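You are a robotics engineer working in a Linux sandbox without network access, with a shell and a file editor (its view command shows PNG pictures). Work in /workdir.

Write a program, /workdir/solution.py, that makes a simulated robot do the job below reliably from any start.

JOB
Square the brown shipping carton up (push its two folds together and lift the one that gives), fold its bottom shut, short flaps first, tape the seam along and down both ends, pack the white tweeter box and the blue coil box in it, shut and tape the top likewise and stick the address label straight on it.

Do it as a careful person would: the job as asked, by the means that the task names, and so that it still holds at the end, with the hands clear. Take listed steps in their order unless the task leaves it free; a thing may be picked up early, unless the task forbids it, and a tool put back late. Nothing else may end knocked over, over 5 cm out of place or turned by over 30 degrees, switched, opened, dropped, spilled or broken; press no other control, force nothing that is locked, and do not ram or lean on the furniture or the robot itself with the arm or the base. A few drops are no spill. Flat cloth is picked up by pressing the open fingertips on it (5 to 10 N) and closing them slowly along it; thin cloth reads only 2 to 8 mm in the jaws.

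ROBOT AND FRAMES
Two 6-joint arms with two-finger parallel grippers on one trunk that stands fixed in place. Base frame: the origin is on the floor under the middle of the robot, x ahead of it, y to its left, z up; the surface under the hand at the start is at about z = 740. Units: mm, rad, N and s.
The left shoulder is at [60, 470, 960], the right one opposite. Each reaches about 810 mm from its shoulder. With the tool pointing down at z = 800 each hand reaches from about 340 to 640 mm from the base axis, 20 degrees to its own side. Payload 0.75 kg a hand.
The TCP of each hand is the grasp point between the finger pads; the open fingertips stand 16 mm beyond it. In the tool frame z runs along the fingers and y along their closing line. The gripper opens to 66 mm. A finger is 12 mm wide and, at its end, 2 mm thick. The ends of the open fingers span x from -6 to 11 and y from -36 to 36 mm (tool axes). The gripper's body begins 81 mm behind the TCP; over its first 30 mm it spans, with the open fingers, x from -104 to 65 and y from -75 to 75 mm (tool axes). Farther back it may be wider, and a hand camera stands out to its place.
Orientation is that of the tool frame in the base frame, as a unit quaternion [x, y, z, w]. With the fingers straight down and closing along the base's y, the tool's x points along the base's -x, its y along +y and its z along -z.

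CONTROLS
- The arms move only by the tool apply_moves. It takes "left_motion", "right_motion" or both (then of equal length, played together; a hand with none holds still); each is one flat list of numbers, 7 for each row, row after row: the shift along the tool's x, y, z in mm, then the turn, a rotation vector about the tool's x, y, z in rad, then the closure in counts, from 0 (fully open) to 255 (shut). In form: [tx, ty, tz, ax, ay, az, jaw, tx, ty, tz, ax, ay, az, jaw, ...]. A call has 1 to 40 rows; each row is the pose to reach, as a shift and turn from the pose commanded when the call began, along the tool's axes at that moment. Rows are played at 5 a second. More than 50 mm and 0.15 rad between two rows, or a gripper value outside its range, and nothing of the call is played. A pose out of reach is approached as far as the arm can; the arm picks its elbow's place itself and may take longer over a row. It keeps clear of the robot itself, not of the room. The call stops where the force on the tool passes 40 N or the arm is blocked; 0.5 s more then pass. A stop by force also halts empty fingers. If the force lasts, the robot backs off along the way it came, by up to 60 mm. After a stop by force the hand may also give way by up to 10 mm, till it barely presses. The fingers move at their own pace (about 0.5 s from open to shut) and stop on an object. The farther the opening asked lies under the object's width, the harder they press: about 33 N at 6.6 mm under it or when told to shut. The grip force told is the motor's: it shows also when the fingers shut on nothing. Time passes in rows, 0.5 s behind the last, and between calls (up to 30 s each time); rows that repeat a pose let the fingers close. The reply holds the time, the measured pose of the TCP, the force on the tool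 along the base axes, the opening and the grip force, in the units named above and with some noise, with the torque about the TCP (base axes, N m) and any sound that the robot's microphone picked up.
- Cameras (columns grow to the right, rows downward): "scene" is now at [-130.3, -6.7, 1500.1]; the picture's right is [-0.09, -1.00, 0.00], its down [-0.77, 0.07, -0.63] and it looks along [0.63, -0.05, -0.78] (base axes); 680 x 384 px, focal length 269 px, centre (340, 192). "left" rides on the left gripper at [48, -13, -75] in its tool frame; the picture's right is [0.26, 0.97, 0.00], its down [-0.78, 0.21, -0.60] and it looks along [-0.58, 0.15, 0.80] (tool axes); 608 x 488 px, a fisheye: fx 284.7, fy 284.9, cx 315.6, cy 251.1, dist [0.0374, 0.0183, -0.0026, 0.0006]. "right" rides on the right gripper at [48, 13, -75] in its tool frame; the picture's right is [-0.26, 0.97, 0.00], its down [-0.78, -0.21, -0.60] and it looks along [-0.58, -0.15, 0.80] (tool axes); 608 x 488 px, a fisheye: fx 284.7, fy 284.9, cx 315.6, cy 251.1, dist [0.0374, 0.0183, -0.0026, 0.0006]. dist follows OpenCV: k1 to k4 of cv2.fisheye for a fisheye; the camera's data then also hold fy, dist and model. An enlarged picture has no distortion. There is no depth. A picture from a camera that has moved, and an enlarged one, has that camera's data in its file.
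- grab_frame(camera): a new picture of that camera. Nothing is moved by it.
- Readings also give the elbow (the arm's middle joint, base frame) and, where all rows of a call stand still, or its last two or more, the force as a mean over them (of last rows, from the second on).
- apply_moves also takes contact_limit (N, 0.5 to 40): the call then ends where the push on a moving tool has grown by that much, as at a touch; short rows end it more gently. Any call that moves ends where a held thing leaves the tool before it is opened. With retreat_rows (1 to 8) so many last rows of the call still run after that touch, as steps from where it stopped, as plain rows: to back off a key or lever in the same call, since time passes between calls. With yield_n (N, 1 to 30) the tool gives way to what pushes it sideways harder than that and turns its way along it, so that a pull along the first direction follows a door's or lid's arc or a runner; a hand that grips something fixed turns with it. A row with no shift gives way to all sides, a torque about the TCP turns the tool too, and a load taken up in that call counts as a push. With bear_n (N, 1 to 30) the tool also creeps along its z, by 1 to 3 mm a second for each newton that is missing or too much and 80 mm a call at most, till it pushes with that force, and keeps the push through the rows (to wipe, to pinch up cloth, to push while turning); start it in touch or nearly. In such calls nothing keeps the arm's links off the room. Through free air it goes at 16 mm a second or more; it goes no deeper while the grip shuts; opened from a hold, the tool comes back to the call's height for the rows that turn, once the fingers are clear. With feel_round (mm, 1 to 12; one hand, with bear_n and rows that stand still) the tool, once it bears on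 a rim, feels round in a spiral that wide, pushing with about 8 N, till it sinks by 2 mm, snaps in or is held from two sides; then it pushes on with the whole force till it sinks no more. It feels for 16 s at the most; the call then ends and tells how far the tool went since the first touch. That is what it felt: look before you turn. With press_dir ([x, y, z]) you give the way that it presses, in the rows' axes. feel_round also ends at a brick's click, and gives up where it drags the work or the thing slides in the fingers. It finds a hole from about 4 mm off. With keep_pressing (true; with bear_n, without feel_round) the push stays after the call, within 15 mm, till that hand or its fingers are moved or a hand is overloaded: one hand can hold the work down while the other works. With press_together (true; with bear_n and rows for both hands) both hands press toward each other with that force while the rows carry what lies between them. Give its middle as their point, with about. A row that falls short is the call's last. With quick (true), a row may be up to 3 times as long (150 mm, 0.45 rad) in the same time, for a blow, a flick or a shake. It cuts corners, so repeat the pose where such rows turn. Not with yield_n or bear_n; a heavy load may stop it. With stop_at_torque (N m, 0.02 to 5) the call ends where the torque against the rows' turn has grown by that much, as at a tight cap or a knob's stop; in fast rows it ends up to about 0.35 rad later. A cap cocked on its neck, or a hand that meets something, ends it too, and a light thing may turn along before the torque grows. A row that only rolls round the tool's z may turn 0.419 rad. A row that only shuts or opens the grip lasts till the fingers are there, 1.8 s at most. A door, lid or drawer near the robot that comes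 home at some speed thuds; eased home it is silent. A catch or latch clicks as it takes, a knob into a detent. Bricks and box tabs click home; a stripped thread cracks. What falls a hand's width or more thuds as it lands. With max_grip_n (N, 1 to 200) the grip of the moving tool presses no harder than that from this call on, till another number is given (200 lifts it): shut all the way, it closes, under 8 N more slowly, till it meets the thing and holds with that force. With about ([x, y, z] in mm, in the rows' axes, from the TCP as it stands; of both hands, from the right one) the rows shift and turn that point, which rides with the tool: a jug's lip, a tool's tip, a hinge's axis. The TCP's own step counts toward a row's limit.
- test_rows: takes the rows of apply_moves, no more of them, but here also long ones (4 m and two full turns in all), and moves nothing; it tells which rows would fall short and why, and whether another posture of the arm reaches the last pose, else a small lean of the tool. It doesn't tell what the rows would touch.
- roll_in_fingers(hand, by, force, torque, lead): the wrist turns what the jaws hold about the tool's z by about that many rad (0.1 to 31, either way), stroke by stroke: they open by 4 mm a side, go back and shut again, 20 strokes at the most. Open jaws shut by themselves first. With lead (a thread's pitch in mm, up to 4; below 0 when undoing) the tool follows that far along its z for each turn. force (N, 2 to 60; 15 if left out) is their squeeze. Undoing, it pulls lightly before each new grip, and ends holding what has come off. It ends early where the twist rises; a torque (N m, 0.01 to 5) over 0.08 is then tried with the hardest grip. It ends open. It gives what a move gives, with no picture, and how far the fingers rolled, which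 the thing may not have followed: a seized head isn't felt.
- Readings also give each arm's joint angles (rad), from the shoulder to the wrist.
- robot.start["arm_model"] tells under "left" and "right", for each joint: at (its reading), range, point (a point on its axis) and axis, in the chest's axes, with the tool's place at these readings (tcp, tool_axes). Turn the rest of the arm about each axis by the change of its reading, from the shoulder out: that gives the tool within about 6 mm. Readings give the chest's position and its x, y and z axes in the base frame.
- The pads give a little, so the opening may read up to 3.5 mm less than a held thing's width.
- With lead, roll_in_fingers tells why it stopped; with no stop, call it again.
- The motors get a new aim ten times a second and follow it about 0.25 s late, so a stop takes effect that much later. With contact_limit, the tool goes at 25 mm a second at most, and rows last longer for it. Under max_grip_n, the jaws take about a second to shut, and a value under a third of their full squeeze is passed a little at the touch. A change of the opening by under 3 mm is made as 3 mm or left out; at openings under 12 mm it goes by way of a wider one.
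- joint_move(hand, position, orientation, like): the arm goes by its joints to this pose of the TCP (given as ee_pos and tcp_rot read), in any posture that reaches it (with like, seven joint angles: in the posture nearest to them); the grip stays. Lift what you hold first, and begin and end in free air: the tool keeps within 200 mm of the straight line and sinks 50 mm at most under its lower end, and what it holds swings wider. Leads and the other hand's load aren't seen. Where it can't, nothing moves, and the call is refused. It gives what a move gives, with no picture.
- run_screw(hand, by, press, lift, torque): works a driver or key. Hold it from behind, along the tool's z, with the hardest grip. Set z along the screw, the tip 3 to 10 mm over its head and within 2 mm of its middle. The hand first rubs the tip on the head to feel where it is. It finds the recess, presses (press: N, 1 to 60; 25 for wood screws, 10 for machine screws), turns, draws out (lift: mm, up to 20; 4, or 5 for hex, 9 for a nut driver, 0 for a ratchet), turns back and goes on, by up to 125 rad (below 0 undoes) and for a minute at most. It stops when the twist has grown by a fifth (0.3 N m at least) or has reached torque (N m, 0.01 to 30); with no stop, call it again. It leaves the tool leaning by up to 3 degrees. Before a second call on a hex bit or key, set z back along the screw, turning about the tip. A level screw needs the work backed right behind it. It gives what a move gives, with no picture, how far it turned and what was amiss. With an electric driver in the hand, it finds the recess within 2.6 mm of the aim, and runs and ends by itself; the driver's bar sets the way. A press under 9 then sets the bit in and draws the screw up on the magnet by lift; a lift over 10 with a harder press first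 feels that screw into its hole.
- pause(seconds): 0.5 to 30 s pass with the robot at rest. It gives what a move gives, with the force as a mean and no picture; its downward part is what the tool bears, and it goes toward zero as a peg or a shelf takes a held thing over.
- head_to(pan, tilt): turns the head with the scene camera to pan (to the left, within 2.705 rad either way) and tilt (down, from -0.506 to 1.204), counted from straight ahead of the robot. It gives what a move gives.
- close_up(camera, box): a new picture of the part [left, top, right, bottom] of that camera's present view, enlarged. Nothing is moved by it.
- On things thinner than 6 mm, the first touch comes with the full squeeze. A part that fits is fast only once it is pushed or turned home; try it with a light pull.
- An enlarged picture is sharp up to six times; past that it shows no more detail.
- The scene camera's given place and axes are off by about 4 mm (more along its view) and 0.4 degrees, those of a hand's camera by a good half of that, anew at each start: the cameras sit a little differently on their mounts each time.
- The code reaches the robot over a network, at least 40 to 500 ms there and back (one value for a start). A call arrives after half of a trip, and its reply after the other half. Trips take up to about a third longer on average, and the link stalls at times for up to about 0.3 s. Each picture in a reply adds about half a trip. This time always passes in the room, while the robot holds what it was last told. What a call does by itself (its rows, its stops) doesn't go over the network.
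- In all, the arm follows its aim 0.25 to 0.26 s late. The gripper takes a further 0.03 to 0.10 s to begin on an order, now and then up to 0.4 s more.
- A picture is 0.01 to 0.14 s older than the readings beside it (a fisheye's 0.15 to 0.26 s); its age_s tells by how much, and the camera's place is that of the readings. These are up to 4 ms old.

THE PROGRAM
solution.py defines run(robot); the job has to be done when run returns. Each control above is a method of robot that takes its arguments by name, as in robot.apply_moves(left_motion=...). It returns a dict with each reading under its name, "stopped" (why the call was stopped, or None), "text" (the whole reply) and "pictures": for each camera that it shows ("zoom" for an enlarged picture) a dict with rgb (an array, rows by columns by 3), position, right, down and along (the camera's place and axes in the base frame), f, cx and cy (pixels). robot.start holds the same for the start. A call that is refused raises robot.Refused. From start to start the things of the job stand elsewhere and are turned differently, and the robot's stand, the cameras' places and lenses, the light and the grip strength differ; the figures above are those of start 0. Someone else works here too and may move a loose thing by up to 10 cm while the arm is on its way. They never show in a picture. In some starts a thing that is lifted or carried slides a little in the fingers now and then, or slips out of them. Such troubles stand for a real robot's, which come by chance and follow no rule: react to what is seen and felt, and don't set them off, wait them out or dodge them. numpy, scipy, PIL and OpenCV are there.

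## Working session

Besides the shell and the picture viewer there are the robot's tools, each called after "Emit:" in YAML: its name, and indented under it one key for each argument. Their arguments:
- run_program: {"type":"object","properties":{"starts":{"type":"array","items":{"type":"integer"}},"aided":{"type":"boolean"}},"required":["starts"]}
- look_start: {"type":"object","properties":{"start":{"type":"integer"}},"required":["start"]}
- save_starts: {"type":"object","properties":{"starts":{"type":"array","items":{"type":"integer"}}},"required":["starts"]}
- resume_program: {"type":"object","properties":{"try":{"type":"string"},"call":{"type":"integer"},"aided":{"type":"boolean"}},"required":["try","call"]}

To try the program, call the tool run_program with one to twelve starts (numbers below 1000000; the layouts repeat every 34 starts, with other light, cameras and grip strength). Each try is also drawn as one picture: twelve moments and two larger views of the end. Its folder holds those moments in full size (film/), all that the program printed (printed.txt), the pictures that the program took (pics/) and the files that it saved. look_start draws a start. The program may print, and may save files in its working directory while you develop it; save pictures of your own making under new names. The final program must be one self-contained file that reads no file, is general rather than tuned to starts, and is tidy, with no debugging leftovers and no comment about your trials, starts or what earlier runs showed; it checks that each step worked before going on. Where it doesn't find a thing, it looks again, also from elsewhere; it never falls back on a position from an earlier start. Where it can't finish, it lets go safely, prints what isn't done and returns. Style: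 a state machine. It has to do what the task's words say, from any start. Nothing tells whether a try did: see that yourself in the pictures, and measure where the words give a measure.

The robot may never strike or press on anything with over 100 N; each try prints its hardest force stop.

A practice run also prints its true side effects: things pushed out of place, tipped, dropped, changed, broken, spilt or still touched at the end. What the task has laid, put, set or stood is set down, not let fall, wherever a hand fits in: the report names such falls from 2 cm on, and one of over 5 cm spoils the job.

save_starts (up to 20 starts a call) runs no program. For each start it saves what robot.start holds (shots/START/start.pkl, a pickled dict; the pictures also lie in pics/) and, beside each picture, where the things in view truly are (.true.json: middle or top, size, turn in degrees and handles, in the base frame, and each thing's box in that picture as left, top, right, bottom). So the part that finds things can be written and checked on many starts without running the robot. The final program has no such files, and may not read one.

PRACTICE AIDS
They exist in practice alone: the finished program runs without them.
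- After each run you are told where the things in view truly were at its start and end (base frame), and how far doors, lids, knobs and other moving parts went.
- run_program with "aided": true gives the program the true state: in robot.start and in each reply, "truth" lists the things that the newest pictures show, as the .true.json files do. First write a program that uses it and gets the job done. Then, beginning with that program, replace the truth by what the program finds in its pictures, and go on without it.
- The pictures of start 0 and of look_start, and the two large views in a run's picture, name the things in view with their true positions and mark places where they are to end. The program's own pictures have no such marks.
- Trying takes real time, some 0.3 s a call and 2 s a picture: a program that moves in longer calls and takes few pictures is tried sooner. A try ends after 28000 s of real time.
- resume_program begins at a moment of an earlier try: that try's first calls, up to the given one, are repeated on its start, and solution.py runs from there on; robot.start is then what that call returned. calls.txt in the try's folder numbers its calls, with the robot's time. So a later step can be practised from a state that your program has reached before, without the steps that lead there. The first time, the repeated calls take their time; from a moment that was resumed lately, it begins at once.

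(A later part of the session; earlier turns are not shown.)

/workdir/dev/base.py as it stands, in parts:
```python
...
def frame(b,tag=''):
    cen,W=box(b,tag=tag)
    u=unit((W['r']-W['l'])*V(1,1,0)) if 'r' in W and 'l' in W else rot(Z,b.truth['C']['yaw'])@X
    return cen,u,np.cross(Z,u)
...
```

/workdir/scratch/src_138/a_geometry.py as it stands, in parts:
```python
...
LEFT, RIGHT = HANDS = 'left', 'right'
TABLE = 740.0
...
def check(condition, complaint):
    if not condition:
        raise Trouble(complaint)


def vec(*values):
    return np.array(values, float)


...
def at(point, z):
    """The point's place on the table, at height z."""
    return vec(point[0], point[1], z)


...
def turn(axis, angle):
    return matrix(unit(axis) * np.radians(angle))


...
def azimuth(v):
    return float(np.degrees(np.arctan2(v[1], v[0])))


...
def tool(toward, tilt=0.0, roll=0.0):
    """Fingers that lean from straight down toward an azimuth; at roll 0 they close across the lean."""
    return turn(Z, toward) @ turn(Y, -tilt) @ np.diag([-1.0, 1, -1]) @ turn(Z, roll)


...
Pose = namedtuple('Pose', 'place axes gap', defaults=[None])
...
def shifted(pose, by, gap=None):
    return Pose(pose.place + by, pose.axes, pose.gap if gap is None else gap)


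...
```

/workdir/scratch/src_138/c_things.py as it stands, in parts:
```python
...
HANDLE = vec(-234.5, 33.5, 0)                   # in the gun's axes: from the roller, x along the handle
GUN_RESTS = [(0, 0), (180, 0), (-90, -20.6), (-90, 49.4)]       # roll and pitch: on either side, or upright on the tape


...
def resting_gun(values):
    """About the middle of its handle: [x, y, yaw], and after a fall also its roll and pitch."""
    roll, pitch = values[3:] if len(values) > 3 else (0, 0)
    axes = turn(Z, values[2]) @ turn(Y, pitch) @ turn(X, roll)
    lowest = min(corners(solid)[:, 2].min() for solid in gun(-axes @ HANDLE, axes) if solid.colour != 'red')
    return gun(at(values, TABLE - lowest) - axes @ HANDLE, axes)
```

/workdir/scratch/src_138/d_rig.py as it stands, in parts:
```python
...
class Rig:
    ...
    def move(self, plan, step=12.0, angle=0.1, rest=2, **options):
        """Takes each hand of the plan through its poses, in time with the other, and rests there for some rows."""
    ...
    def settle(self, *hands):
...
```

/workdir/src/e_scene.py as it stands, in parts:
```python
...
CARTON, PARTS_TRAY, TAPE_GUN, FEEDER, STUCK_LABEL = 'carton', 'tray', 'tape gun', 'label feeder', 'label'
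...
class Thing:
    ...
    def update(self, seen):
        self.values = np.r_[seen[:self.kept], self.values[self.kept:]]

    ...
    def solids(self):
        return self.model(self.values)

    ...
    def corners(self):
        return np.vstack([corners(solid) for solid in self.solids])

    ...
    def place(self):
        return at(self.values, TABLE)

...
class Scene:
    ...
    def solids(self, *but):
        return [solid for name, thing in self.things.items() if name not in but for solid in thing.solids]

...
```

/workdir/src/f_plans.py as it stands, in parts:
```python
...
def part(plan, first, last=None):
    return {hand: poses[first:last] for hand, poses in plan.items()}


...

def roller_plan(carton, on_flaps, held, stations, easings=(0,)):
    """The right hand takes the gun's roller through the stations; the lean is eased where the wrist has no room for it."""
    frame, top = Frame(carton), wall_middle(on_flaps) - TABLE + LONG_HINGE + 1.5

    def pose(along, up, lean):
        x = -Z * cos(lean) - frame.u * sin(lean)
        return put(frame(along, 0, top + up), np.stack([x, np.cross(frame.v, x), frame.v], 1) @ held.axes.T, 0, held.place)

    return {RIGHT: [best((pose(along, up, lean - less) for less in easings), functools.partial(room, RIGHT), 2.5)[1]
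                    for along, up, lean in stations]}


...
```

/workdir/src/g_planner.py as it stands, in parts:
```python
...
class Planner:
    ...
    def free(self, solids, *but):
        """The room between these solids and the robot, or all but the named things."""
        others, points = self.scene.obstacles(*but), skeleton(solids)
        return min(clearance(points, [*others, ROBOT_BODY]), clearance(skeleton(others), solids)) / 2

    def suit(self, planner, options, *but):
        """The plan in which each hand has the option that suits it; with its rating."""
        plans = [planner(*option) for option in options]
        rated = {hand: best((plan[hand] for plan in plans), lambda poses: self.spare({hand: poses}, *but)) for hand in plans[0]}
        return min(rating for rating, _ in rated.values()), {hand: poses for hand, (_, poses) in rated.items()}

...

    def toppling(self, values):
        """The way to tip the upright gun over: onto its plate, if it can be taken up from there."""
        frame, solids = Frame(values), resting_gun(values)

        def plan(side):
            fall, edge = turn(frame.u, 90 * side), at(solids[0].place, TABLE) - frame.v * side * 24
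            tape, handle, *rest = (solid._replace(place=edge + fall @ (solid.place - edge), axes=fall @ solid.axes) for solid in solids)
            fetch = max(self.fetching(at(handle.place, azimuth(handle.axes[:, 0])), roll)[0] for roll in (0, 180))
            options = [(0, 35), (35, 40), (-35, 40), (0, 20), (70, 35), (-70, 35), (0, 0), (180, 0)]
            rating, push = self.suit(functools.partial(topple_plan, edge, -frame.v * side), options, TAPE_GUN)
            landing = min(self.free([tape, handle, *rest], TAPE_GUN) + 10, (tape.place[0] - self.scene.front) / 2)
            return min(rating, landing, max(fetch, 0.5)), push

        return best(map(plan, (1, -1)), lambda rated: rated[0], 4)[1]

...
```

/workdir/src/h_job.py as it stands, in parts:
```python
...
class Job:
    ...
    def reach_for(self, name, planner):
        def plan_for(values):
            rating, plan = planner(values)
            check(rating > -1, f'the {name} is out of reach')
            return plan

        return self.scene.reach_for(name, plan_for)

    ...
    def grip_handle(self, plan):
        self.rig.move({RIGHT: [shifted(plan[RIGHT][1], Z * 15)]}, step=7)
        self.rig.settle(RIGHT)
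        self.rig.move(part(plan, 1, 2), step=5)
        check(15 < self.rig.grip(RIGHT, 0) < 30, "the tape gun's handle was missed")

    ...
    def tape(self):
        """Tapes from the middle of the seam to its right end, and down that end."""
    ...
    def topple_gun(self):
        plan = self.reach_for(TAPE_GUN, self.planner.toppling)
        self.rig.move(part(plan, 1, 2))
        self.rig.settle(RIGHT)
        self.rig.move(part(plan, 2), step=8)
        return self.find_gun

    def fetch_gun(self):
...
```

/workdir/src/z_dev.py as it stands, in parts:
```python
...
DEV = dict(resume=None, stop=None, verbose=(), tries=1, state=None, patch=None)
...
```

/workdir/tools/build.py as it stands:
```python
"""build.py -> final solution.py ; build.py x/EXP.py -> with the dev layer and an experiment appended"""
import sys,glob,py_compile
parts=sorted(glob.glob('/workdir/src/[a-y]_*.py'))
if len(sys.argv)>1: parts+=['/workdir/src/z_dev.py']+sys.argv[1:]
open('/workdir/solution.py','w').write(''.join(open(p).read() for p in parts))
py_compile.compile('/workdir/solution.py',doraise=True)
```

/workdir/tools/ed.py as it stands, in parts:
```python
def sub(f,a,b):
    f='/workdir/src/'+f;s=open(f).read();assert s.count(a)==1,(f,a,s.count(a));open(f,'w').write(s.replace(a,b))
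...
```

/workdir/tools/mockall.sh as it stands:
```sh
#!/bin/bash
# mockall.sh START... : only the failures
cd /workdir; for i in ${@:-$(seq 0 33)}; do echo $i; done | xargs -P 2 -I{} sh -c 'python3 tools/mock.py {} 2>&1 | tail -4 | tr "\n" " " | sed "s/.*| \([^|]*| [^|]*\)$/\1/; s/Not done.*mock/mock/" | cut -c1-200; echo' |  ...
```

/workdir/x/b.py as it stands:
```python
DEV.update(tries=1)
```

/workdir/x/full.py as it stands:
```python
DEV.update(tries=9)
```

View /workdir/scratch/m.png

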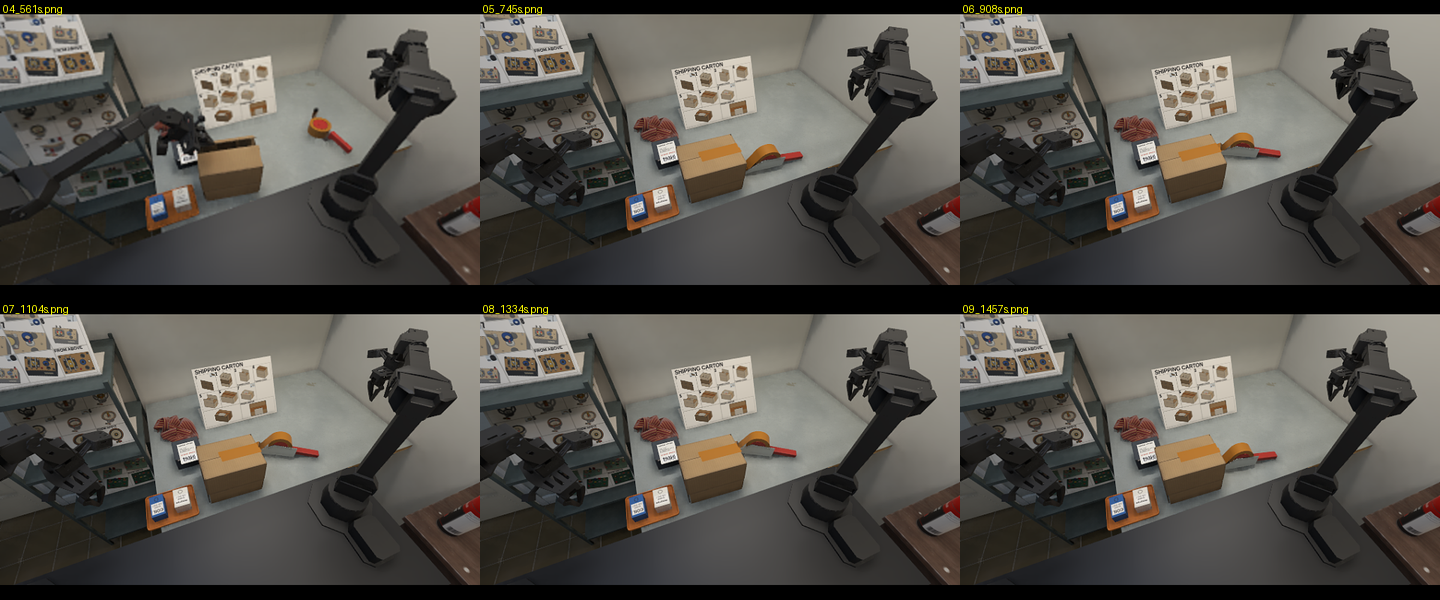

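View /workdir/scratch/m1.png

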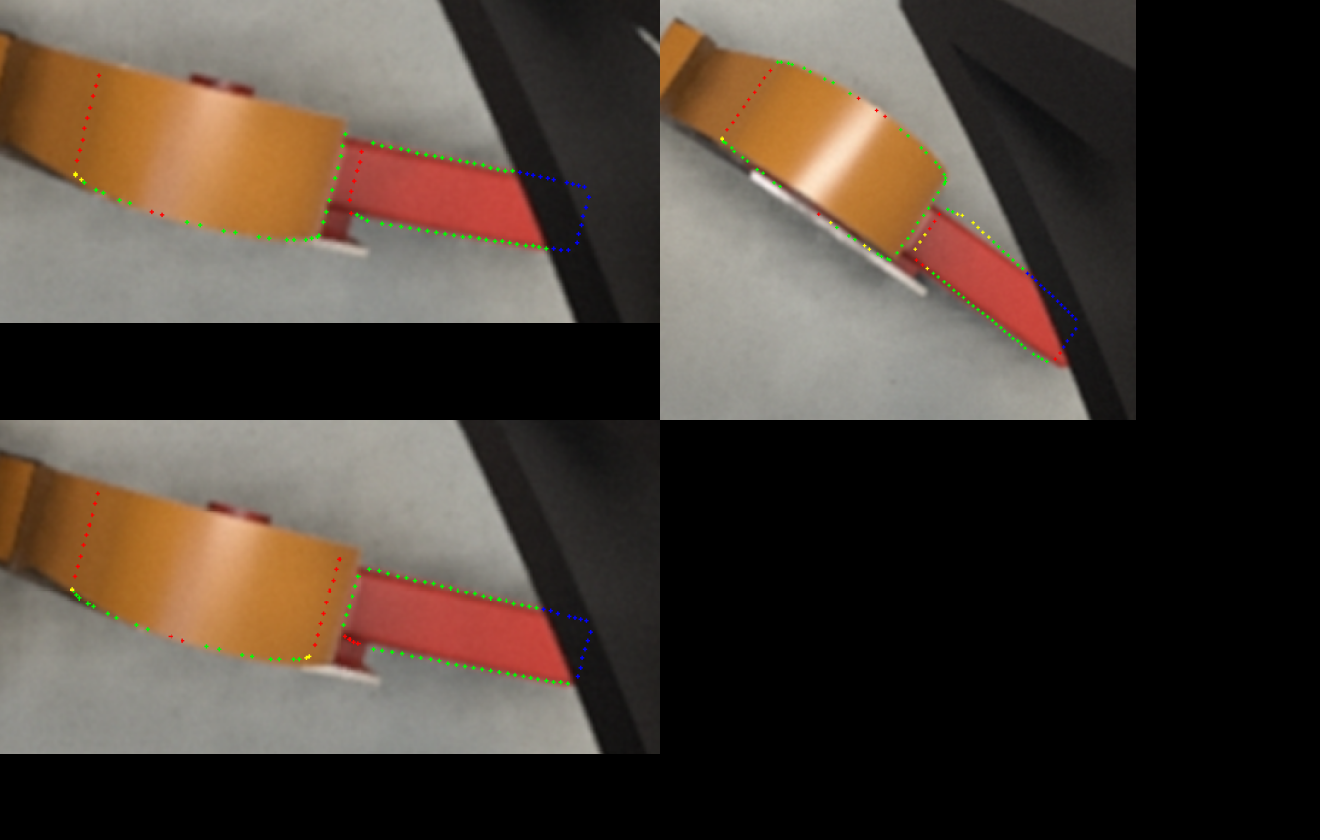

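```bash
cd /workdir; sed -n '/^def gun_plan/,/^def topple_plan/p' src/f_plans.py; grep -n "^def tool" -A6 src/a_geometry.py; grep -n "^def put" -A4 src/*.py; grep -n "^def drawn_back" -A4 src/*.py; grep -n "^TIP\|TIP =" src/*.py;  grep -n "class Frame" -A14 src/*.py; sed -n 1,30p tools/lib.py
```

```text
def gun_plan(values, roll=0, draw=None):
    """The right hand takes the gun by its handle and raises it, drawing its roller along the table, till it hangs in line."""
    frame, draw = Frame(values), draw or np.clip(norm(values[:2] - SHOULDER[RIGHT][:2]) - 280, 30, 170)
    arc = [Pose(frame(245 - 245 * cos(rise) + 28 * sin(rise) - draw * min(rise / 40, 1), 0, 245 * sin(rise) + 28 * cos(rise)),
                tool(frame.yaw, tilt, roll), 0) for rise, tilt in ((0, 0), (15, 0), (30, 5), (40, 20), (48, 41), (62, 28), (76, 13))]
    return {RIGHT: [shifted(arc[0], Z * 90, OPEN), shifted(arc[0], 0, OPEN), *arc[1:], shifted(arc[-1], Z * 40),
                    Pose(vec(430, -560, 1130), tool(frame.yaw, 10, roll), 0)]}


def shove_plan(start, goal, lean, along, tilt, roll):
    """The right hand takes the lying gun by its handle and slides it to the goal."""
    stations = [(0, 90, 46), (0, 0, 46), *((gone, 0, 0) for gone in (0.25, 0.5, 0.75, 1)), (1, 0, 46), (1, 90, 46)]
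    frames = [(Frame(start + (goal - start) * gone), up, gap) for gone, up, gap in stations]
    return {RIGHT: [Pose(frame(along, 0, 28 + up), turn(frame.u, lean) @ tool(frame.yaw, tilt, roll), gap)
                    for frame, up, gap in frames]}


def topple_plan(edge, way, swing, tilt):
88:def tool(toward, tilt=0.0, roll=0.0):
89-    """Fingers that lean from straight down toward an azimuth; at roll 0 they close across the lean."""
90-    return turn(Z, toward) @ turn(Y, -tilt) @ np.diag([-1.0, 1, -1]) @ turn(Z, roll)
91-
92-
93-def flush(toward, tilt, wall):
94-    """A leaning tool, rolled so that the edges of its fingertips lie along the wall with the normal `wall`."""
src/a_geometry.py:105:def put(point, axes, gap=None, on=TIP):
src/a_geometry.py-106-    """The pose that brings the tool's point `on` to `point`."""
src/a_geometry.py-107-    return Pose(point - axes @ on, axes, gap)
src/a_geometry.py-108-
src/a_geometry.py-109-
src/f_plans.py:14:def drawn_back(pose):
src/f_plans.py-15-    return shifted(pose, Z * 20 - pose.axes[:, 2] * 40)
src/f_plans.py-16-
src/f_plans.py-17-
src/f_plans.py-18-def rim_plan(start, goal, tilt, roll):
src/a_geometry.py:102:TIP = vec(0, 0, 16)
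src/g_planner.py:26:TIPPING_SPOTS = WORK_SPOTS + grid((335, 320), [-265], [-82])
src/a_geometry.py:118:class Frame:
src/a_geometry.py-119-    """A thing's axes on the table, from [x, y, yaw, ...]: u along it, v across it."""
src/a_geometry.py-120-
src/a_geometry.py-121-    def __init__(self, values):
src/a_geometry.py-122-        self.middle, self.yaw = at(values, TABLE), values[2]
src/a_geometry.py-123-        self.u, self.v = heading(self.yaw), heading(self.yaw + 90)
src/a_geometry.py-124-
src/a_geometry.py-125-    def __call__(self, along, across=0.0, up=0.0):
src/a_geometry.py-126-        return self.middle + self.u * along + self.v * across + Z * up
src/a_geometry.py-127-
src/a_geometry.py-128-
src/a_geometry.py-129-def apart(a, b):
src/a_geometry.py-130-    """How far two [x, y, yaw, ...] differ; a degree counts as 3 mm."""
src/a_geometry.py-131-    return norm((a[:3] - b[:3]) * vec(1, 1, 3))
src/a_geometry.py-132-
"""dev helper: from lib import * gives the program's names plus drawing aids"""
import glob as _g,pickle,json,time,sys,os
for _f in sorted(_g.glob('/workdir/src/[a-y]_*.py')): exec(compile(open(_f).read(),_f,'exec'),globals())
np.set_printoptions(precision=1,suppress=True,linewidth=200)
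def loadpic(f):
    c=json.load(open(f.replace('.png','.json')))
    for k in ('position','right','down','along'): c[k]=np.array(c[k])
    c['rgb']=cv2.imread(f)[:,:,::-1].copy();c['maps']={};c['cast']=0.03;return c
def draw(pic,solids,col=(0,255,0),im=None):
    if im is None: im=np.ascontiguousarray(pic['rgb'][:,:,::-1]).copy()
    for p in outline(pic,solids,(),3).pixels: im[int(p[1]),int(p[0])]=col
    return im
def wire(pic,solids,col=(0,255,0),im=None):
    if im is None: im=np.ascontiguousarray(pic['rgb'][:,:,::-1]).copy()
    for s in solids:
        c=corners(s)
        for a,b in s.shape.edges:
            P=project(pic,np.linspace(c[a],c[b],6))
            if np.abs(P).max()<5000: cv2.polylines(im,[(P*16-8).astype(np.int32)],False,col,1,cv2.LINE_AA,4)
    return im
def mont(ims,cols,scale=1,out='/workdir/scratch/m.png'):
    H=max(i.shape[0] for i in ims);W=max(i.shape[1] for i in ims);rows=-(-len(ims)//cols);M=np.zeros((rows*H,cols*W,3),np.uint8)
    for k,i in enumerate(ims): M[k//cols*H:k//cols*H+i.shape[0],k%cols*W:k%cols*W+i.shape[1]]=i
    cv2.imwrite(out,cv2.resize(M,None,fx=scale,fy=scale,interpolation=cv2.INTER_AREA))
def truth_of(s):
    T={}
    for c in ('scene','left','right'):
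        for t in json.load(open(f'/workdir/shots/{s}/pics/000_{c}.true.json'))['things']: T[t['name'].replace('brown shipping carton','C').strip()]=t
    return T
def hits(pic,solids,others=(),reach=4,k=2,crop=True,pad=25):
```

```bash
cd /workdir/tools; python3 - <<'E'
from ed import *
sub(C,"""GUN_RESTS = [(0, 0), (180, 0), (-90, -20.6), (-90, 49.4)]       # roll and pitch: on either side, or upright on the tape
""","""GUN_RESTS = [(0, 0), (180, 0), (-90, -20.6), (-90, 49.4), (90, -6.8)]   # roll and pitch: on either side, the tape or the roller
""")
sub(P,"""def roller_plan(""","""def capsize_plan(handle, edge, way, tilt, roll):
    \"\"\"The right hand takes the upright gun by its handle, and rolls it over this edge till it falls.\"\"\"
    grip = Pose(at(handle.place, max(handle.place[2], TABLE + 22)), tool(azimuth(handle.axes[:, 0]), tilt, roll), 56)
    turns = [turn(np.cross(Z, way), angle) for angle in (10, 42)]
    rolled = [Pose(edge + over @ (grip.place - edge) + Z * 8, over @ grip.axes, 0) for over in turns]
    return {RIGHT: [shifted(grip, Z * 90), grip, *rolled, shifted(rolled[1], 0, 56), shifted(rolled[1], rolled[1].axes[:, 2] * -80, 56)]}


def roller_plan(""")
sub(G,"""    def toppling(self, values):
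        \"\"\"The way to tip the upright gun over: onto its plate, if it can be taken up from there.\"\"\"
""","""    def toppling(self, values, by_handle):
        \"\"\"The way to tip the upright gun over, by its handle or by a push: onto its plate, if it can be taken up from there.\"\"\"
""")
sub(G,"""            options = [(0, 35), (35, 40), (-35, 40), (0, 20), (70, 35), (-70, 35), (0, 0), (180, 0)]
            rating, push = self.suit(functools.partial(topple_plan, edge, -frame.v * side), options, TAPE_GUN)
            landing = min(self.free([tape, handle, *rest], TAPE_GUN) + 10, (tape.place[0] - self.scene.front) / 2)
            return min(rating, landing, max(fetch, 0.5)), push
""","""            if by_handle:
                planner, options = functools.partial(capsize_plan, solids[1]), itertools.product((10, 25, 40), (0, 180))
            else:
                planner, options = topple_plan, [(0, 35), (35, 40), (-35, 40), (0, 20), (70, 35), (-70, 35), (0, 0), (180, 0)]
            rating, poses = self.suit(functools.partial(planner, edge, -frame.v * side), options, TAPE_GUN)
            landing = min(self.free([tape, handle, *rest], TAPE_GUN) + 10, (tape.place[0] - self.scene.front) / 2)
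            return min(rating, landing, max(fetch, 0.5)), poses
""")
sub(J,"""        plan = self.reach_for(TAPE_GUN, self.planner.toppling)
        self.rig.move(part(plan, 1, 2))
        self.rig.settle(RIGHT)
        self.rig.move(part(plan, 2), step=8)
        return self.find_gun
""","""        \"\"\"Tips the upright gun over. On its roller it slides away from a push; a second try takes the other means.\"\"\"
        by_handle = (self.things[TAPE_GUN].values[3] > 0) != self.attempt % 2
        plan = self.reach_for(TAPE_GUN, lambda values: self.planner.toppling(values, by_handle))
        if by_handle:
            self.grip_handle(plan)
        else:
            self.rig.move(part(plan, 1, 2))
            self.rig.settle(RIGHT)
        self.rig.move(part(plan, 2, -1), step=8, rest=7)
        self.rig.move(part(plan, -1), step=8)
        return self.find_gun
""")
sub(J,"check(15 < self.rig.grip(RIGHT, 0) < 30,","check(15 < self.rig.grip(RIGHT, 0) < 35,")
E
python3 - <<'E'
from lib import *
for p in (6.8,-6.8):
    S=resting_gun([0,0,0,90,p]); print(p,[round(corners(s)[:,2].min()-TABLE,1) for s in S], S[1].place, (S[3].place+S[3].axes@vec(-141.5,50.5,0)))
E
grep -n "^def shifted" -A3 ../src/a_geometry.py
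```

```text
6.8 [np.float64(29.7), np.float64(54.8), np.float64(6.5), np.float64(0.0), np.float64(75.2)] [  3.    0.  812.6] [ 94.4   0.  818.8]
-6.8 [np.float64(4.7), np.float64(0.0), np.float64(5.4), np.float64(-0.0), np.float64(50.2)] [  3.    0.  757.8] [ 90.3   0.  785.3]
110:def shifted(pose, by, gap=None):
111-    return Pose(pose.place + by, pose.axes, pose.gap if gap is None else gap)
112-
113-
```

```bash
cd /workdir; cat > x/a.py <<'E'
DEV.update(resume='142_start297/m320', stop=['lay_over'], tries=4)
E
python3 tools/build.py x/a.py
```

```text
(no output)
```

Emit:
resume_program:
  try: "142_start297"
  call: 320
  aided: true

```text
start 297: the program ran to its end; ended at 1188 s after 224 calls; force stops 0; side effects: ship tray was pushed out of place; picture: runs/149_start297/film.png
truly, at the start (base frame, mm): brown shipping carton middle [420.0, -355.0, 742.0], turned -90.0 degrees; white tweeter box middle [311.0, -151.0, 769.0], turned 88.0 degrees; brown shipping carton inside top [375.0, -355.0, 818.0], turned -90.0 degrees; blue coil box middle [311.0, -61.0, 765.0], turned 92.0 degrees; address label middle [499.0, -25.0, 815.0], turned -90.0 degrees; orange parts tray middle [311.0, -106.0, 746.0], turned 90.0 degrees; label feeder middle [525.0, -25.0, 777.0], turned -90.0 degrees; brown shipping carton front bottom flap middle [331.0, -355.0, 742.0], turned to 0.0 degrees (shut 90.0, open 0.0); brown shipping carton back bottom flap middle [331.0, -505.0, 751.0], turned to 0.0 degrees (shut 90.0, open 0.0); brown shipping carton left bottom flap middle [335.0, -320.0, 748.0], turned to 0.0 degrees (shut 90.0, open 0.0); brown shipping carton back wall middle [420.0, -505.0, 751.0], turned to 178.0 degrees (shut 90.0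, open 0.0); brown shipping carton left wall middle [420.0, -320.0, 748.0], turned to 2.0 degrees (shut 90.0, open 0.0); brown shipping carton left top flap middle [505.0, -320.0, 748.0], turned to 0.0 degrees (shut 90.0, open 0.0); brown shipping carton front top flap middle [509.0, -355.0, 742.0], turned to 0.0 degrees (shut 90.0, open 0.0); brown shipping carton back top flap middle [509.0, -505.0, 751.0], turned to 0.0 degrees (shut 90.0, open 0.0); red tape gun middle [430.0, -705.0, 769.0], turned 5.0 degrees
truly, at the end (base frame, mm): brown shipping carton middle [422.0, -166.0, 866.0], turned 88.0 degrees; white tweeter box middle [308.0, 43.0, 769.0], turned 88.0 degrees; brown shipping carton inside top [345.0, -163.0, 911.0], turned 88.0 degrees; blue coil box middle [308.0, 133.0, 765.0], turned 92.0 degrees; address label middle [499.0, -25.0, 815.0], turned -90.0 degrees; brown shipping carton right bottom flap middle [349.0, -91.0, 913.0], turned to 90.0 degrees (shut 90.0, open 0.0); brown shipping carton front bottom flap middle [384.0, -164.0, 917.0], turned to 90.1 degrees (shut 90.0, open 0.0); brown shipping carton back bottom flap middle [306.0, -165.0, 917.0], turned to 90.3 degrees (shut 90.0, open 0.0); brown shipping carton right wall middle [349.0, -53.0, 866.0], turned to 91.4 degrees (shut 90.0, open 0.0); brown shipping carton left bottom flap middle [341.0, -238.0, 913.0], turned to 90.0 degrees (shut 90.0, open 0.0); brown shipping carton left wall middle [341.0, -276.0, 866.0], turned to 91.4 degrees (shut 90.0, open 0.0); brown shipping carton back wall middle [268.0, -164.0, 866.0], turned to 88.6 degrees (shut 90.0, open 0.0); brown shipping carton right top flap middle [349.0, -53.0, 782.0], turned to 0.8 degrees (shut 90.0,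 open 0.0); brown shipping carton left top flap middle [341.0, -276.0, 782.0], turned to -0.0 degrees (shut 90.0, open 0.0); brown shipping carton front top flap middle [421.0, -166.0, 778.0], turned to 0.8 degrees (shut 90.0, open 0.0); brown shipping carton back top flap middle [268.0, -164.0, 778.0], turned to -0.4 degrees (shut 90.0, open 0.0)
truly, parts that move: brown shipping carton front bottom flap turns from 90 (shut) to 0 (open) degrees: 0 at the start, 0 to 90.3 on the way, 90.1 at the end; brown shipping carton back bottom flap turns from 90 (shut) to 0 (open) degrees: 0 at the start, -30.1 to 90.3 on the way, 90.3 at the end; brown shipping carton left bottom flap turns from 90 (shut) to 0 (open) degrees: 0 at the start, 0 to 160.4 on the way, 90 at the end; brown shipping carton back wall turns from 90 (shut) to 0 (open) degrees: 178 at the start, 45 to 178 on the way, 88.6 at the end; brown shipping carton left wall turns from 90 (shut) to 0 (open) degrees: 2 at the start, 2 to 135 on the way, 91.4 at the end; brown shipping carton left top flap turns from 90 (shut) to 0 (open) degrees: 0 at the start, 0 to 0 on the way, -0 at the end; brown shipping carton front top flap turns from 90 (shut) to 0 (open) degrees: 0 at the start, -2.1 to 2.8 on the way, 0.8 at the end; brown shipping carton back top flap turns from 90 (shut) to 0 (open) degrees: 0 at the start, -1.5 to 2.9 on the way, -0.4 at the end
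find_gun 320 | topple_gun 328 | find_gun 339 | fetch_gun 346 | find_gun 363 | hold_flaps 370 | take_gun 382 | tape 392 | check_tape 417 | hold_flaps 420 | take_gun 503 | tape 516 | check_tape 541 | lay_over 544 | calls 544
```

```bash
cd /workdir; python3 tools/build.py x/b.py; timeout 500 tools/mockall.sh 1 2 27 28 29 31 2>&1 | cut -c1-150 | tail; python3 tools/build.py x/full.py
```

```text
ok2(373) ok27(368) ok1(383) ok28(365) ok31(373) ok29(382) 
```

Emit:
run_program:
  starts: [299,300,301,302,303,304,305,306,307,308,309,310]
  aided: true

```text
start 299: the program ran to its end; ended at 2223 s after 985 calls; force stops 0; side effects: none; picture: runs/150_start299/film.png
truly, at the start (base frame, mm): brown shipping carton middle [383.0, -249.0, 742.0], turned -73.0 degrees; white tweeter box middle [339.0, 22.0, 769.0], turned 93.0 degrees; brown shipping carton inside top [340.0, -262.0, 818.0], turned -73.0 degrees; blue coil box middle [330.0, 111.0, 765.0], turned 97.0 degrees; address label middle [507.0, 14.0, 815.0], turned -123.0 degrees; orange parts tray middle [335.0, 66.0, 746.0], turned 95.0 degrees; label feeder middle [529.0, 0.0, 777.0], turned -123.0 degrees; brown shipping carton left bottom flap middle [291.0, -241.0, 748.0], turned to 0.0 degrees (shut 90.0, open 0.0); brown shipping carton left wall middle [372.0, -215.0, 748.0], turned to 2.0 degrees (shut 90.0, open 0.0); brown shipping carton front bottom flap middle [298.0, -275.0, 742.0], turned to 0.0 degrees (shut 90.0, open 0.0); brown shipping carton left top flap middle [453.0, -190.0, 748.0], turned to 0.0 degrees (shut 90.0, open 0.0); brown shipping carton front top flap middle [467.0, -222.0, 742.0], turned to 0.0 degrees (shut 90.0, open 0.0); brown shipping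 carton back wall middle [428.0, -391.0, 751.0], turned to 178.0 degrees (shut 90.0, open 0.0); brown shipping carton back bottom flap middle [343.0, -418.0, 751.0], turned to 0.0 degrees (shut 90.0, open 0.0); brown shipping carton back top flap middle [512.0, -365.0, 751.0], turned to 0.0 degrees (shut 90.0, open 0.0)
truly, at the end (base frame, mm): brown shipping carton middle [423.0, -193.0, 792.0], turned -94.0 degrees; address label middle [317.0, -191.0, 845.0], turned 176.0 degrees; orange parts tray middle [339.0, 65.0, 746.0], turned 98.0 degrees; red tape gun middle [458.0, -596.0, 769.0], turned 11.0 degrees; brown shipping carton left wall middle [354.0, -77.0, 792.0], turned to 89.3 degrees (shut 90.0, open 0.0); brown shipping carton left top flap middle [352.0, -115.0, 839.0], turned to 90.0 degrees (shut 90.0, open 0.0); lid middle [-130.0, -730.0, 973.0], turned 90.0 degrees
truly, parts that move: brown shipping carton left bottom flap turns from 90 (shut) to 0 (open) degrees: 0 at the start, 0 to 157.8 on the way, 89.7 at the end; brown shipping carton left wall turns from 90 (shut) to 0 (open) degrees: 2 at the start, 2 to 135 on the way, 89.3 at the end; brown shipping carton front bottom flap turns from 90 (shut) to 0 (open) degrees: 0 at the start, 0 to 90.3 on the way, 90 at the end; brown shipping carton left top flap turns from 90 (shut) to 0 (open) degrees: 0 at the start, 0 to 157.2 on the way, 90 at the end; brown shipping carton front top flap turns from 90 (shut) to 0 (open) degrees: 0 at the start, -1.4 to 90.3 on the way, 90.2 at the end; brown shipping carton back wall turns from 90 (shut) to 0 (open) degrees: 178 at the start, 45 to 178 on the way, 90.7 at the end; brown shipping carton back bottom flap turns from 90 (shut) to 0 (open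) degrees: 0 at the start, -30.8 to 90.3 on the way, 90 at the end; brown shipping carton back top flap turns from 90 (shut) to 0 (open) degrees: 0 at the start, -29.9 to 90.3 on the way, 90.3 at the end
survey 0 | make_room 62 | lay_out 82 | push_open 112 | raise_fold 149 | overbend 151 | stand_up 174 | fold_short 201 | fold_long 216 | hold_flaps 234 | take_gun 257 | tape 270 | check_tape 295 | hold_flaps 298 | take_gun 378 | tape 391 | check_tape 416 | check_tape: the tape does not cover the seam and the end
hold_flaps 423 | take_gun 437 | tape 448 | check_tape 473 | lay_over 476 | stand_up2 502 | pack2 532 | pack2 576 | fold_short2 594 | fold_long2 649 | hold_flaps2 667 | take_gun2 688 | tape2 701 | check_tape2 726 | hold_flaps2 729 | take_gun2 809 | tape2 822 | check_tape2 847 | check_tape: the tape does not cover the seam and the end
hold_flaps2 854 | take_gun2 869 | tape2 882 | check_tape2 907 | take_label2 910 | lay_label2 925 | press_label2 949 | tidy_up2 972 | The job is done.
calls 985

start 300: the program ran to its end; ended at 1982 s after 898 calls; force stops 0; side effects: none; picture: runs/150_start300/film.png
truly, at the start (base frame, mm): brown shipping carton middle [389.0, -291.0, 742.0], turned -93.0 degrees; white tweeter box middle [357.0, 91.0, 769.0], turned -98.0 degrees; brown shipping carton inside top [344.0, -288.0, 818.0], turned -93.0 degrees; blue coil box middle [347.0, 1.0, 765.0], turned -94.0 degrees; address label middle [502.0, 72.0, 815.0], turned -73.0 degrees; brown shipping carton back bottom flap middle [291.0, -435.0, 751.0], turned to 0.0 degrees (shut 90.0, open 0.0); orange parts tray middle [352.0, 46.0, 746.0], turned -96.0 degrees; brown shipping carton front bottom flap middle [300.0, -285.0, 742.0], turned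 to 0.0 degrees (shut 90.0, open 0.0); brown shipping carton back wall middle [380.0, -440.0, 751.0], turned to 178.0 degrees (shut 90.0, open 0.0); brown shipping carton left bottom flap middle [306.0, -251.0, 748.0], turned to 0.0 degrees (shut 90.0, open 0.0); brown shipping carton left wall middle [391.0, -256.0, 748.0], turned to 2.0 degrees (shut 90.0, open 0.0); brown shipping carton back top flap middle [469.0, -445.0, 751.0], turned to 0.0 degrees (shut 90.0, open 0.0); brown shipping carton front top flap middle [477.0, -296.0, 742.0], turned to 0.0 degrees (shut 90.0, open 0.0); brown shipping carton left top flap middle [475.0, -261.0, 748.0], turned to 0.0 degrees (shut 90.0, open 0.0); label feeder middle [527.0, 80.0, 777.0], turned -73.0 degrees; red tape gun middle [418.0, -614.0, 769.0], turned -11.0 degrees
truly, at the end (base frame, mm): brown shipping carton middle [431.0, -192.0, 792.0], turned -94.0 degrees; address label middle [330.0, -188.0, 845.0], turned 176.0 degrees; red tape gun middle [415.0, -614.0, 769.0], turned -11.0 degrees; orange parts tray middle [351.0, 49.0, 746.0], turned -96.0 degrees; brown shipping carton left wall middle [362.0, -75.0, 792.0], turned to 89.6 degrees (shut 90.0, open 0.0); brown shipping carton left top flap middle [360.0, -113.0, 839.0], turned to 90.0 degrees (shut 90.0, open 0.0); label feeder middle [527.0, 80.0, 777.0], turned -73.0 degrees; lid middle [-130.0, -730.0, 973.0], turned 90.0 degrees
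truly, parts that move: brown shipping carton back bottom flap turns from 90 (shut) to 0 (open) degrees: 0 at the start, -30.3 to 90.3 on the way, 90 at the end; brown shipping carton front bottom flap turns from 90 (shut) to 0 (open) degrees: 0 at the start, 0 to 90.3 on the way, 90 at the end; brown shipping carton back wall turns from 90 (shut) to 0 (open) degrees: 178 at the start, 45 to 178 on the way, 90.4 at the end; brown shipping carton left bottom flap turns from 90 (shut) to 0 (open) degrees: 0 at the start, 0 to 158.6 on the way, 89.7 at the end; brown shipping carton left wall turns from 90 (shut) to 0 (open) degrees: 2 at the start, 2 to 135 on the way, 89.6 at the end; brown shipping carton back top flap turns from 90 (shut) to 0 (open) degrees: 0 at the start, -23.6 to 90.3 on the way, 90.3 at the end; brown shipping carton front top flap turns from 90 (shut) to 0 (open) degrees: 0 at the start, -2.8 to 90.3 on the way, 90.1 at the end; brown shipping carton left top flap turns from 90 (shut) to 0 (open) degrees: 0 at the start, 0 to 158.6 on the way, 90 at the end
survey 0 | make_room 61 | lay_out 87 | push_open 131 | raise_fold 168 | overbend 170 | stand_up 190 | fold_short 217 | fold_long 231 | hold_flaps 250 | take_gun 274 | tape 287 | check_tape 312 | hold_flaps 315 | take_gun 398 | tape 410 | check_tape 435 | lay_over 438 | stand_up2 464 | pack2 491 | pack2 527 | fold_short2 544 | fold_long2 603 | hold_flaps2 624 | take_gun2 647 | tape2 660 | check_tape2 685 | hold_flaps2 688 | take_gun2 771 | tape2 784 | check_tape2 809 | take_label2 812 | lay_label2 827 | press_label2 854 | tidy_up2 883 | The job is done.
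calls 898

start 301: the program ran to its end; ended at 2023 s after 943 calls; force stops 0; side effects: none; picture: runs/150_start301/film.png
truly, at the start (base frame, mm): white tweeter box middle [371.0, -20.0, 769.0], turned -93.0 degrees; brown shipping carton inside top [414.0, -288.0, 818.0], turned -96.0 degrees; blue coil box middle [370.0, -110.0, 765.0], turned -89.0 degrees; address label middle [510.0, 5.0, 815.0], turned -82.0 degrees; orange parts tray middle [370.0, -65.0, 746.0], turned -91.0 degrees; label feeder middle [536.0, 8.0, 777.0], turned -82.0 degrees; brown shipping carton back bottom flap middle [356.0, -433.0, 751.0], turned to 0.0 degrees (shut 90.0, open 0.0); brown shipping carton left bottom flap middle [377.0, -249.0, 748.0], turned to 0.0 degrees (shut 90.0, open 0.0); brown shipping carton front bottom flap middle [370.0, -284.0, 742.0], turned to 0.0 degrees (shut 90.0, open 0.0); brown shipping carton back wall middle [444.0, -441.0, 751.0], turned to 178.0 degrees (shut 90.0, open 0.0); brown shipping carton left wall middle [462.0, -257.0, 748.0], turned to 2.0 degrees (shut 90.0, open 0.0); brown shipping carton back top flap middle [533.0, -450.0, 751.0], turned to 0.0 degrees (shut 90.0, open 0.0); brown shipping carton front top flap middle [547.0, -301.0, 742.0], turned to 0.0 degrees (shut 90.0, open 0.0); brown shipping carton left top flap middle [546.0, -265.0, 748.0], turned to 0.0 degrees (shut 90.0, open 0.0)
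truly, at the end (base frame, mm): brown shipping carton middle [399.0, -273.0, 792.0], turned -94.0 degrees; address label middle [299.0, -268.0, 845.0], turned 175.0 degrees; red tape gun middle [453.0, -669.0, 769.0], turned -7.0 degrees; lid middle [-130.0, -730.0, 973.0], turned 90.0 degrees; orange parts tray middle [371.0, -61.0, 746.0], turned -94.0 degrees
truly, parts that move: brown shipping carton back bottom flap turns from 90 (shut) to 0 (open) degrees: 0 at the start, -29.2 to 90.3 on the way, 90 at the end; brown shipping carton left bottom flap turns from 90 (shut) to 0 (open) degrees: 0 at the start, 0 to 155.7 on the way, 89.7 at the end; brown shipping carton front bottom flap turns from 90 (shut) to 0 (open) degrees: 0 at the start, -0.1 to 90.4 on the way, 90 at the end; brown shipping carton back wall turns from 90 (shut) to 0 (open) degrees: 178 at the start, 45 to 178 on the way, 90.1 at the end; brown shipping carton left wall turns from 90 (shut) to 0 (open) degrees: 2 at the start, 2 to 135 on the way, 89.9 at the end; brown shipping carton back top flap turns from 90 (shut) to 0 (open) degrees: 0 at the start, -28.8 to 90.3 on the way, 90.3 at the end; brown shipping carton front top flap turns from 90 (shut) to 0 (open) degrees: 0 at the start, -1.2 to 90.3 on the way, 90 at the end; brown shipping carton left top flap turns from 90 (shut) to 0 (open) degrees: 0 at the start, 0 to 156.9 on the way, 90 at the end
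survey 0 | make_room 61 | lay_out 85 | push_open 133 | raise_fold 169 | overbend 171 | stand_up 194 | fold_short 221 | fold_long 237 | hold_flaps 255 | take_gun 280 | tape 293 | check_tape 318 | hold_flaps 321 | take_gun 400 | tape 413 | check_tape 438 | lay_over 441 | stand_up2 466 | pack2 493 | pack2 531 | fold_short2 548 | fold_long2 608 | hold_flaps2 628 | take_gun2 652 | tape2 665 | check_tape2 690 | hold_flaps2 693 | take_gun2 789 | tape2 802 | check_tape2 827 | take_label2 830 | lay_label2 868 | press_label2 894 | tidy_up2 927 | The job is done.
calls 943

start 302: the program ran to its end; ended at 1907 s after 893 calls; force stops 0; side effects: none; picture: runs/150_start302/film.png
truly, at the start (base frame, mm): white tweeter box middle [298.0, -47.0, 769.0], turned -25.0 degrees; brown shipping carton inside top [368.0, -317.0, 818.0], turned -91.0 degrees; blue coil box middle [380.0, -83.0, 765.0], turned -21.0 degrees; address label middle [517.0, -4.0, 815.0], turned -99.0 degrees; brown shipping carton left bottom flap middle [328.0, -281.0, 748.0], turned to 0.0 degrees (shut 90.0, open 0.0); brown shipping carton front bottom flap middle [323.0, -316.0, 742.0], turned to 0.0 degrees (shut 90.0, open 0.0); brown shipping carton left wall middle [413.0, -283.0, 748.0], turned to 2.0 degrees (shut 90.0, open 0.0); brown shipping carton back bottom flap middle [320.0, -466.0, 751.0], turned to 0.0 degrees (shut 90.0, open 0.0); brown shipping carton back wall middle [409.0, -468.0, 751.0], turned to 178.0 degrees (shut 90.0, open 0.0); brown shipping carton left top flap middle [498.0, -285.0, 748.0], turned to 0.0 degrees (shut 90.0, open 0.0); brown shipping carton front top flap middle [501.0, -320.0, 742.0], turned to 0.0 degrees (shut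 90.0, open 0.0); brown shipping carton back top flap middle [498.0, -470.0, 751.0], turned to 0.0 degrees (shut 90.0, open 0.0); recone leaflet middle [779.0, 445.0, 913.0], turned -90.0 degrees; orange parts tray middle [339.0, -65.0, 746.0], turned -23.0 degrees
truly, at the end (base frame, mm): brown shipping carton middle [400.0, -273.0, 792.0], turned -108.0 degrees; address label middle [304.0, -240.0, 845.0], turned 163.0 degrees; red tape gun middle [478.0, -675.0, 769.0], turned 2.0 degrees; orange parts tray middle [346.0, -61.0, 746.0], turned -18.0 degrees; lid middle [-130.0, -730.0, 973.0], turned 90.0 degrees
truly, parts that move: brown shipping carton left bottom flap turns from 90 (shut) to 0 (open) degrees: 0 at the start, 0 to 161.3 on the way, 89.7 at the end; brown shipping carton front bottom flap turns from 90 (shut) to 0 (open) degrees: 0 at the start, 0 to 90.3 on the way, 90 at the end; brown shipping carton left wall turns from 90 (shut) to 0 (open) degrees: 2 at the start, 2 to 135 on the way, 90.5 at the end; brown shipping carton back bottom flap turns from 90 (shut) to 0 (open) degrees: 0 at the start, -31.5 to 90.3 on the way, 90 at the end; brown shipping carton back wall turns from 90 (shut) to 0 (open) degrees: 178 at the start, 45 to 178 on the way, 89.5 at the end; brown shipping carton left top flap turns from 90 (shut) to 0 (open) degrees: 0 at the start, 0 to 157.9 on the way, 90 at the end; brown shipping carton front top flap turns from 90 (shut) to 0 (open) degrees: 0 at the start, -1.5 to 90.4 on the way, 90.2 at the end; brown shipping carton back top flap turns from 90 (shut) to 0 (open) degrees: 0 at the start, -31.4 to 90.3 on the way, 90.3 at the end
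survey 0 | make_room 61 | lay_out 87 | push_open 103 | raise_fold 137 | overbend 139 | stand_up 161 | fold_short 184 | fold_long 200 | hold_flaps 219 | take_gun 245 | tape 258 | check_tape 283 | hold_flaps 286 | take_gun 364 | tape 377 | check_tape 402 | lay_over 405 | stand_up2 430 | pack2 457 | pack2 476 | pack: the blue box has slipped
pack2 497 | fold_short2 516 | fold_long2 553 | hold_flaps2 573 | take_gun2 599 | tape2 612 | check_tape2 637 | hold_flaps2 640 | take_gun2 715 | take_gun: the right hand has lost what it held
find_gun2 733 | fetch_gun2 741 | find_gun2 758 | hold_flaps2 765 | take_gun2 777 | tape2 790 | check_tape2 815 | take_label2 818 | lay_label2 833 | press_label2 858 | tidy_up2 880 | The job is done.
calls 893

start 303: the program ran to its end; ended at 2600 s after 1002 calls; force stops 0; side effects: none; picture: runs/150_start303/film.png
truly, at the start (base frame, mm): white tweeter box middle [393.0, 12.0, 769.0], turned -98.0 degrees; brown shipping carton inside top [453.0, -310.0, 818.0], turned -76.0 degrees; blue coil box middle [384.0, -78.0, 765.0], turned -94.0 degrees; address label middle [530.0, -18.0, 815.0], turned -98.0 degrees; brown shipping carton back bottom flap middle [446.0, -466.0, 751.0], turned to 0.0 degrees (shut 90.0, open 0.0); brown shipping carton front bottom flap middle [410.0, -321.0, 742.0], turned to 0.0 degrees (shut 90.0, open 0.0); brown shipping carton left bottom flap middle [406.0, -286.0, 748.0], turned to 0.0 degrees (shut 90.0, open 0.0); brown shipping carton back wall middle [533.0, -445.0, 751.0], turned to 178.0 degrees (shut 90.0, open 0.0); brown shipping carton left wall middle [488.0, -265.0, 748.0], turned to 2.0 degrees (shut 90.0, open 0.0); brown shipping carton back top flap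 middle [619.0, -424.0, 751.0], turned to 0.0 degrees (shut 90.0, open 0.0); brown shipping carton front top flap middle [583.0, -278.0, 742.0], turned to 0.0 degrees (shut 90.0, open 0.0); brown shipping carton left top flap middle [571.0, -245.0, 748.0], turned to 0.0 degrees (shut 90.0, open 0.0); red tape gun middle [470.0, -708.0, 769.0], turned 15.0 degrees
truly, at the end (base frame, mm): brown shipping carton middle [423.0, -242.0, 792.0], turned -98.0 degrees; address label middle [323.0, -228.0, 845.0], turned 173.0 degrees; red tape gun middle [465.0, -708.0, 769.0], turned 16.0 degrees; lid middle [-80.0, -780.0, 973.0], turned 90.0 degrees; orange parts tray middle [389.0, -29.0, 746.0], turned -96.0 degrees; spray can middle [-80.0, -780.0, 889.0], turned 90.0 degrees
truly, parts that move: brown shipping carton back bottom flap turns from 90 (shut) to 0 (open) degrees: 0 at the start, -23.8 to 90.3 on the way, 90 at the end; brown shipping carton front bottom flap turns from 90 (shut) to 0 (open) degrees: 0 at the start, 0 to 90.3 on the way, 90 at the end; brown shipping carton left bottom flap turns from 90 (shut) to 0 (open) degrees: 0 at the start, 0 to 157.8 on the way, 89.7 at the end; brown shipping carton back wall turns from 90 (shut) to 0 (open) degrees: 178 at the start, 45 to 178 on the way, 92.3 at the end; brown shipping carton left wall turns from 90 (shut) to 0 (open) degrees: 2 at the start, 2 to 135 on the way, 87.7 at the end; brown shipping carton back top flap turns from 90 (shut) to 0 (open) degrees: 0 at the start, -20.9 to 90.3 on the way, 90.3 at the end; brown shipping carton front top flap turns from 90 (shut) to 0 (open) degrees: 0 at the start, -1.5 to 90.3 on the way, 90.1 at the end; brown shipping carton left top flap turns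 from 90 (shut) to 0 (open) degrees: 0 at the start, 0 to 158.2 on the way, 90 at the end
survey 0 | make_room 61 | lay_out 86 | push_open 101 | raise_fold 134 | overbend 136 | stand_up 156 | fold_short 182 | fold_long 197 | hold_flaps 216 | take_gun 241 | tape 254 | check_tape 279 | hold_flaps 282 | take_gun 359 | tape 372 | check_tape 397 | check_tape: the tape does not cover the seam and the end
hold_flaps 404 | take_gun 422 | tape 434 | check_tape 459 | lay_over 462 | stand_up2 488 | pack2 518 | pack: the right hand is held up on its way
pack2 552 | pack2 572 | fold_short2 590 | fold_long2 649 | hold_flaps2 668 | take_gun2 693 | tape2 706 | check_tape2 731 | check_tape: the tape does not cover the seam and the end
hold_flaps2 738 | take_gun2 756 | tape2 769 | check_tape2 794 | hold_flaps2 797 | take_gun2 888 | tape2 900 | check_tape2 925 | take_label2 928 | lay_label2 941 | press_label2 966 | tidy_up2 988 | The job is done.
calls 1002

start 304: the program ran to its end; ended at 2291 s after 932 calls; force stops 0; side effects: none; picture: runs/150_start304/film.png
truly, at the start (base frame, mm): brown shipping carton middle [411.0, -246.0, 742.0], turned -82.0 degrees; white tweeter box middle [403.0, 23.0, 769.0], turned 178.0 degrees; brown shipping carton inside top [367.0, -252.0, 818.0], turned -82.0 degrees; blue coil box middle [313.0, 23.0, 765.0], turned -178.0 degrees; address label middle [515.0, -22.0, 815.0], turned -104.0 degrees; brown shipping carton back bottom flap middle [344.0, -407.0, 751.0], turned to 0.0 degrees (shut 90.0, open 0.0); brown shipping carton front bottom flap middle [323.0, -258.0, 742.0], turned to 0.0 degrees (shut 90.0, open 0.0); brown shipping carton left bottom flap middle [322.0, -223.0, 748.0], turned to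 0.0 degrees (shut 90.0, open 0.0); brown shipping carton back wall middle [432.0, -394.0, 751.0], turned to 178.0 degrees (shut 90.0, open 0.0); brown shipping carton left wall middle [406.0, -211.0, 748.0], turned to 2.0 degrees (shut 90.0, open 0.0); orange parts tray middle [358.0, 23.0, 746.0], turned 180.0 degrees; brown shipping carton back top flap middle [520.0, -382.0, 751.0], turned to 0.0 degrees (shut 90.0, open 0.0); brown shipping carton front top flap middle [499.0, -234.0, 742.0], turned to 0.0 degrees (shut 90.0, open 0.0); brown shipping carton left top flap middle [490.0, -199.0, 748.0], turned to 0.0 degrees (shut 90.0, open 0.0); label feeder middle [541.0, -29.0, 777.0], turned -104.0 degrees; red tape gun middle [409.0, -647.0, 769.0], turned -2.0 degrees
truly, at the end (base frame, mm): brown shipping carton middle [421.0, -193.0, 792.0], turned -93.0 degrees; address label middle [319.0, -186.0, 845.0], turned 177.0 degrees; red tape gun middle [411.0, -646.0, 769.0], turned -2.0 degrees; orange parts tray middle [359.0, 23.0, 746.0], turned 178.0 degrees; brown shipping carton left wall middle [350.0, -77.0, 792.0], turned to 89.8 degrees (shut 90.0, open 0.0); brown shipping carton left top flap middle [348.0, -116.0, 839.0], turned to 90.0 degrees (shut 90.0, open 0.0); lid middle [-130.0, -730.0, 973.0], turned 90.0 degrees
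truly, parts that move: brown shipping carton back bottom flap turns from 90 (shut) to 0 (open) degrees: 0 at the start, -31.8 to 90.3 on the way, 90 at the end; brown shipping carton front bottom flap turns from 90 (shut) to 0 (open) degrees: 0 at the start, 0 to 90.3 on the way, 90 at the end; brown shipping carton left bottom flap turns from 90 (shut) to 0 (open) degrees: 0 at the start, 0 to 160.9 on the way, 89.7 at the end; brown shipping carton back wall turns from 90 (shut) to 0 (open) degrees: 178 at the start, 45 to 178 on the way, 90.2 at the end; brown shipping carton left wall turns from 90 (shut) to 0 (open) degrees: 2 at the start, 2 to 135 on the way, 89.8 at the end; brown shipping carton back top flap turns from 90 (shut) to 0 (open) degrees: 0 at the start, -31.2 to 90.3 on the way, 90.3 at the end; brown shipping carton front top flap turns from 90 (shut) to 0 (open) degrees: 0 at the start, -2.7 to 90.3 on the way, 90.1 at the end; brown shipping carton left top flap turns from 90 (shut) to 0 (open) degrees: 0 at the start, 0 to 157.6 on the way, 90 at the end
survey 0 | make_room 61 | lay_out 89 | push_open 104 | raise_fold 139 | overbend 141 | stand_up 161 | fold_short 184 | fold_long 198 | hold_flaps 217 | take_gun 241 | tape 254 | tape: the right hand has lost what it held
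find_gun 281 | topple_gun 289 | find_gun 297 | fetch_gun 304 | find_gun 321 | check_tape 328 | hold_flaps 331 | take_gun 414 | tape 425 | check_tape 450 | lay_over 453 | stand_up2 478 | pack2 506 | pack: the right hand is held up on its way
pack2 524 | pack: the right hand is held up on its way
pack2 543 | pack2 565 | fold_short2 582 | fold_long2 619 | hold_flaps2 639 | take_gun2 661 | tape2 674 | check_tape2 699 | hold_flaps2 702 | take_gun2 802 | tape2 815 | check_tape2 840 | take_label2 843 | lay_label2 858 | press_label2 884 | tidy_up2 913 | The job is done.
calls 932

start 305: the program ran to its end; ended at 1993 s after 895 calls; force stops 0; side effects: none; picture: runs/150_start305/film.png
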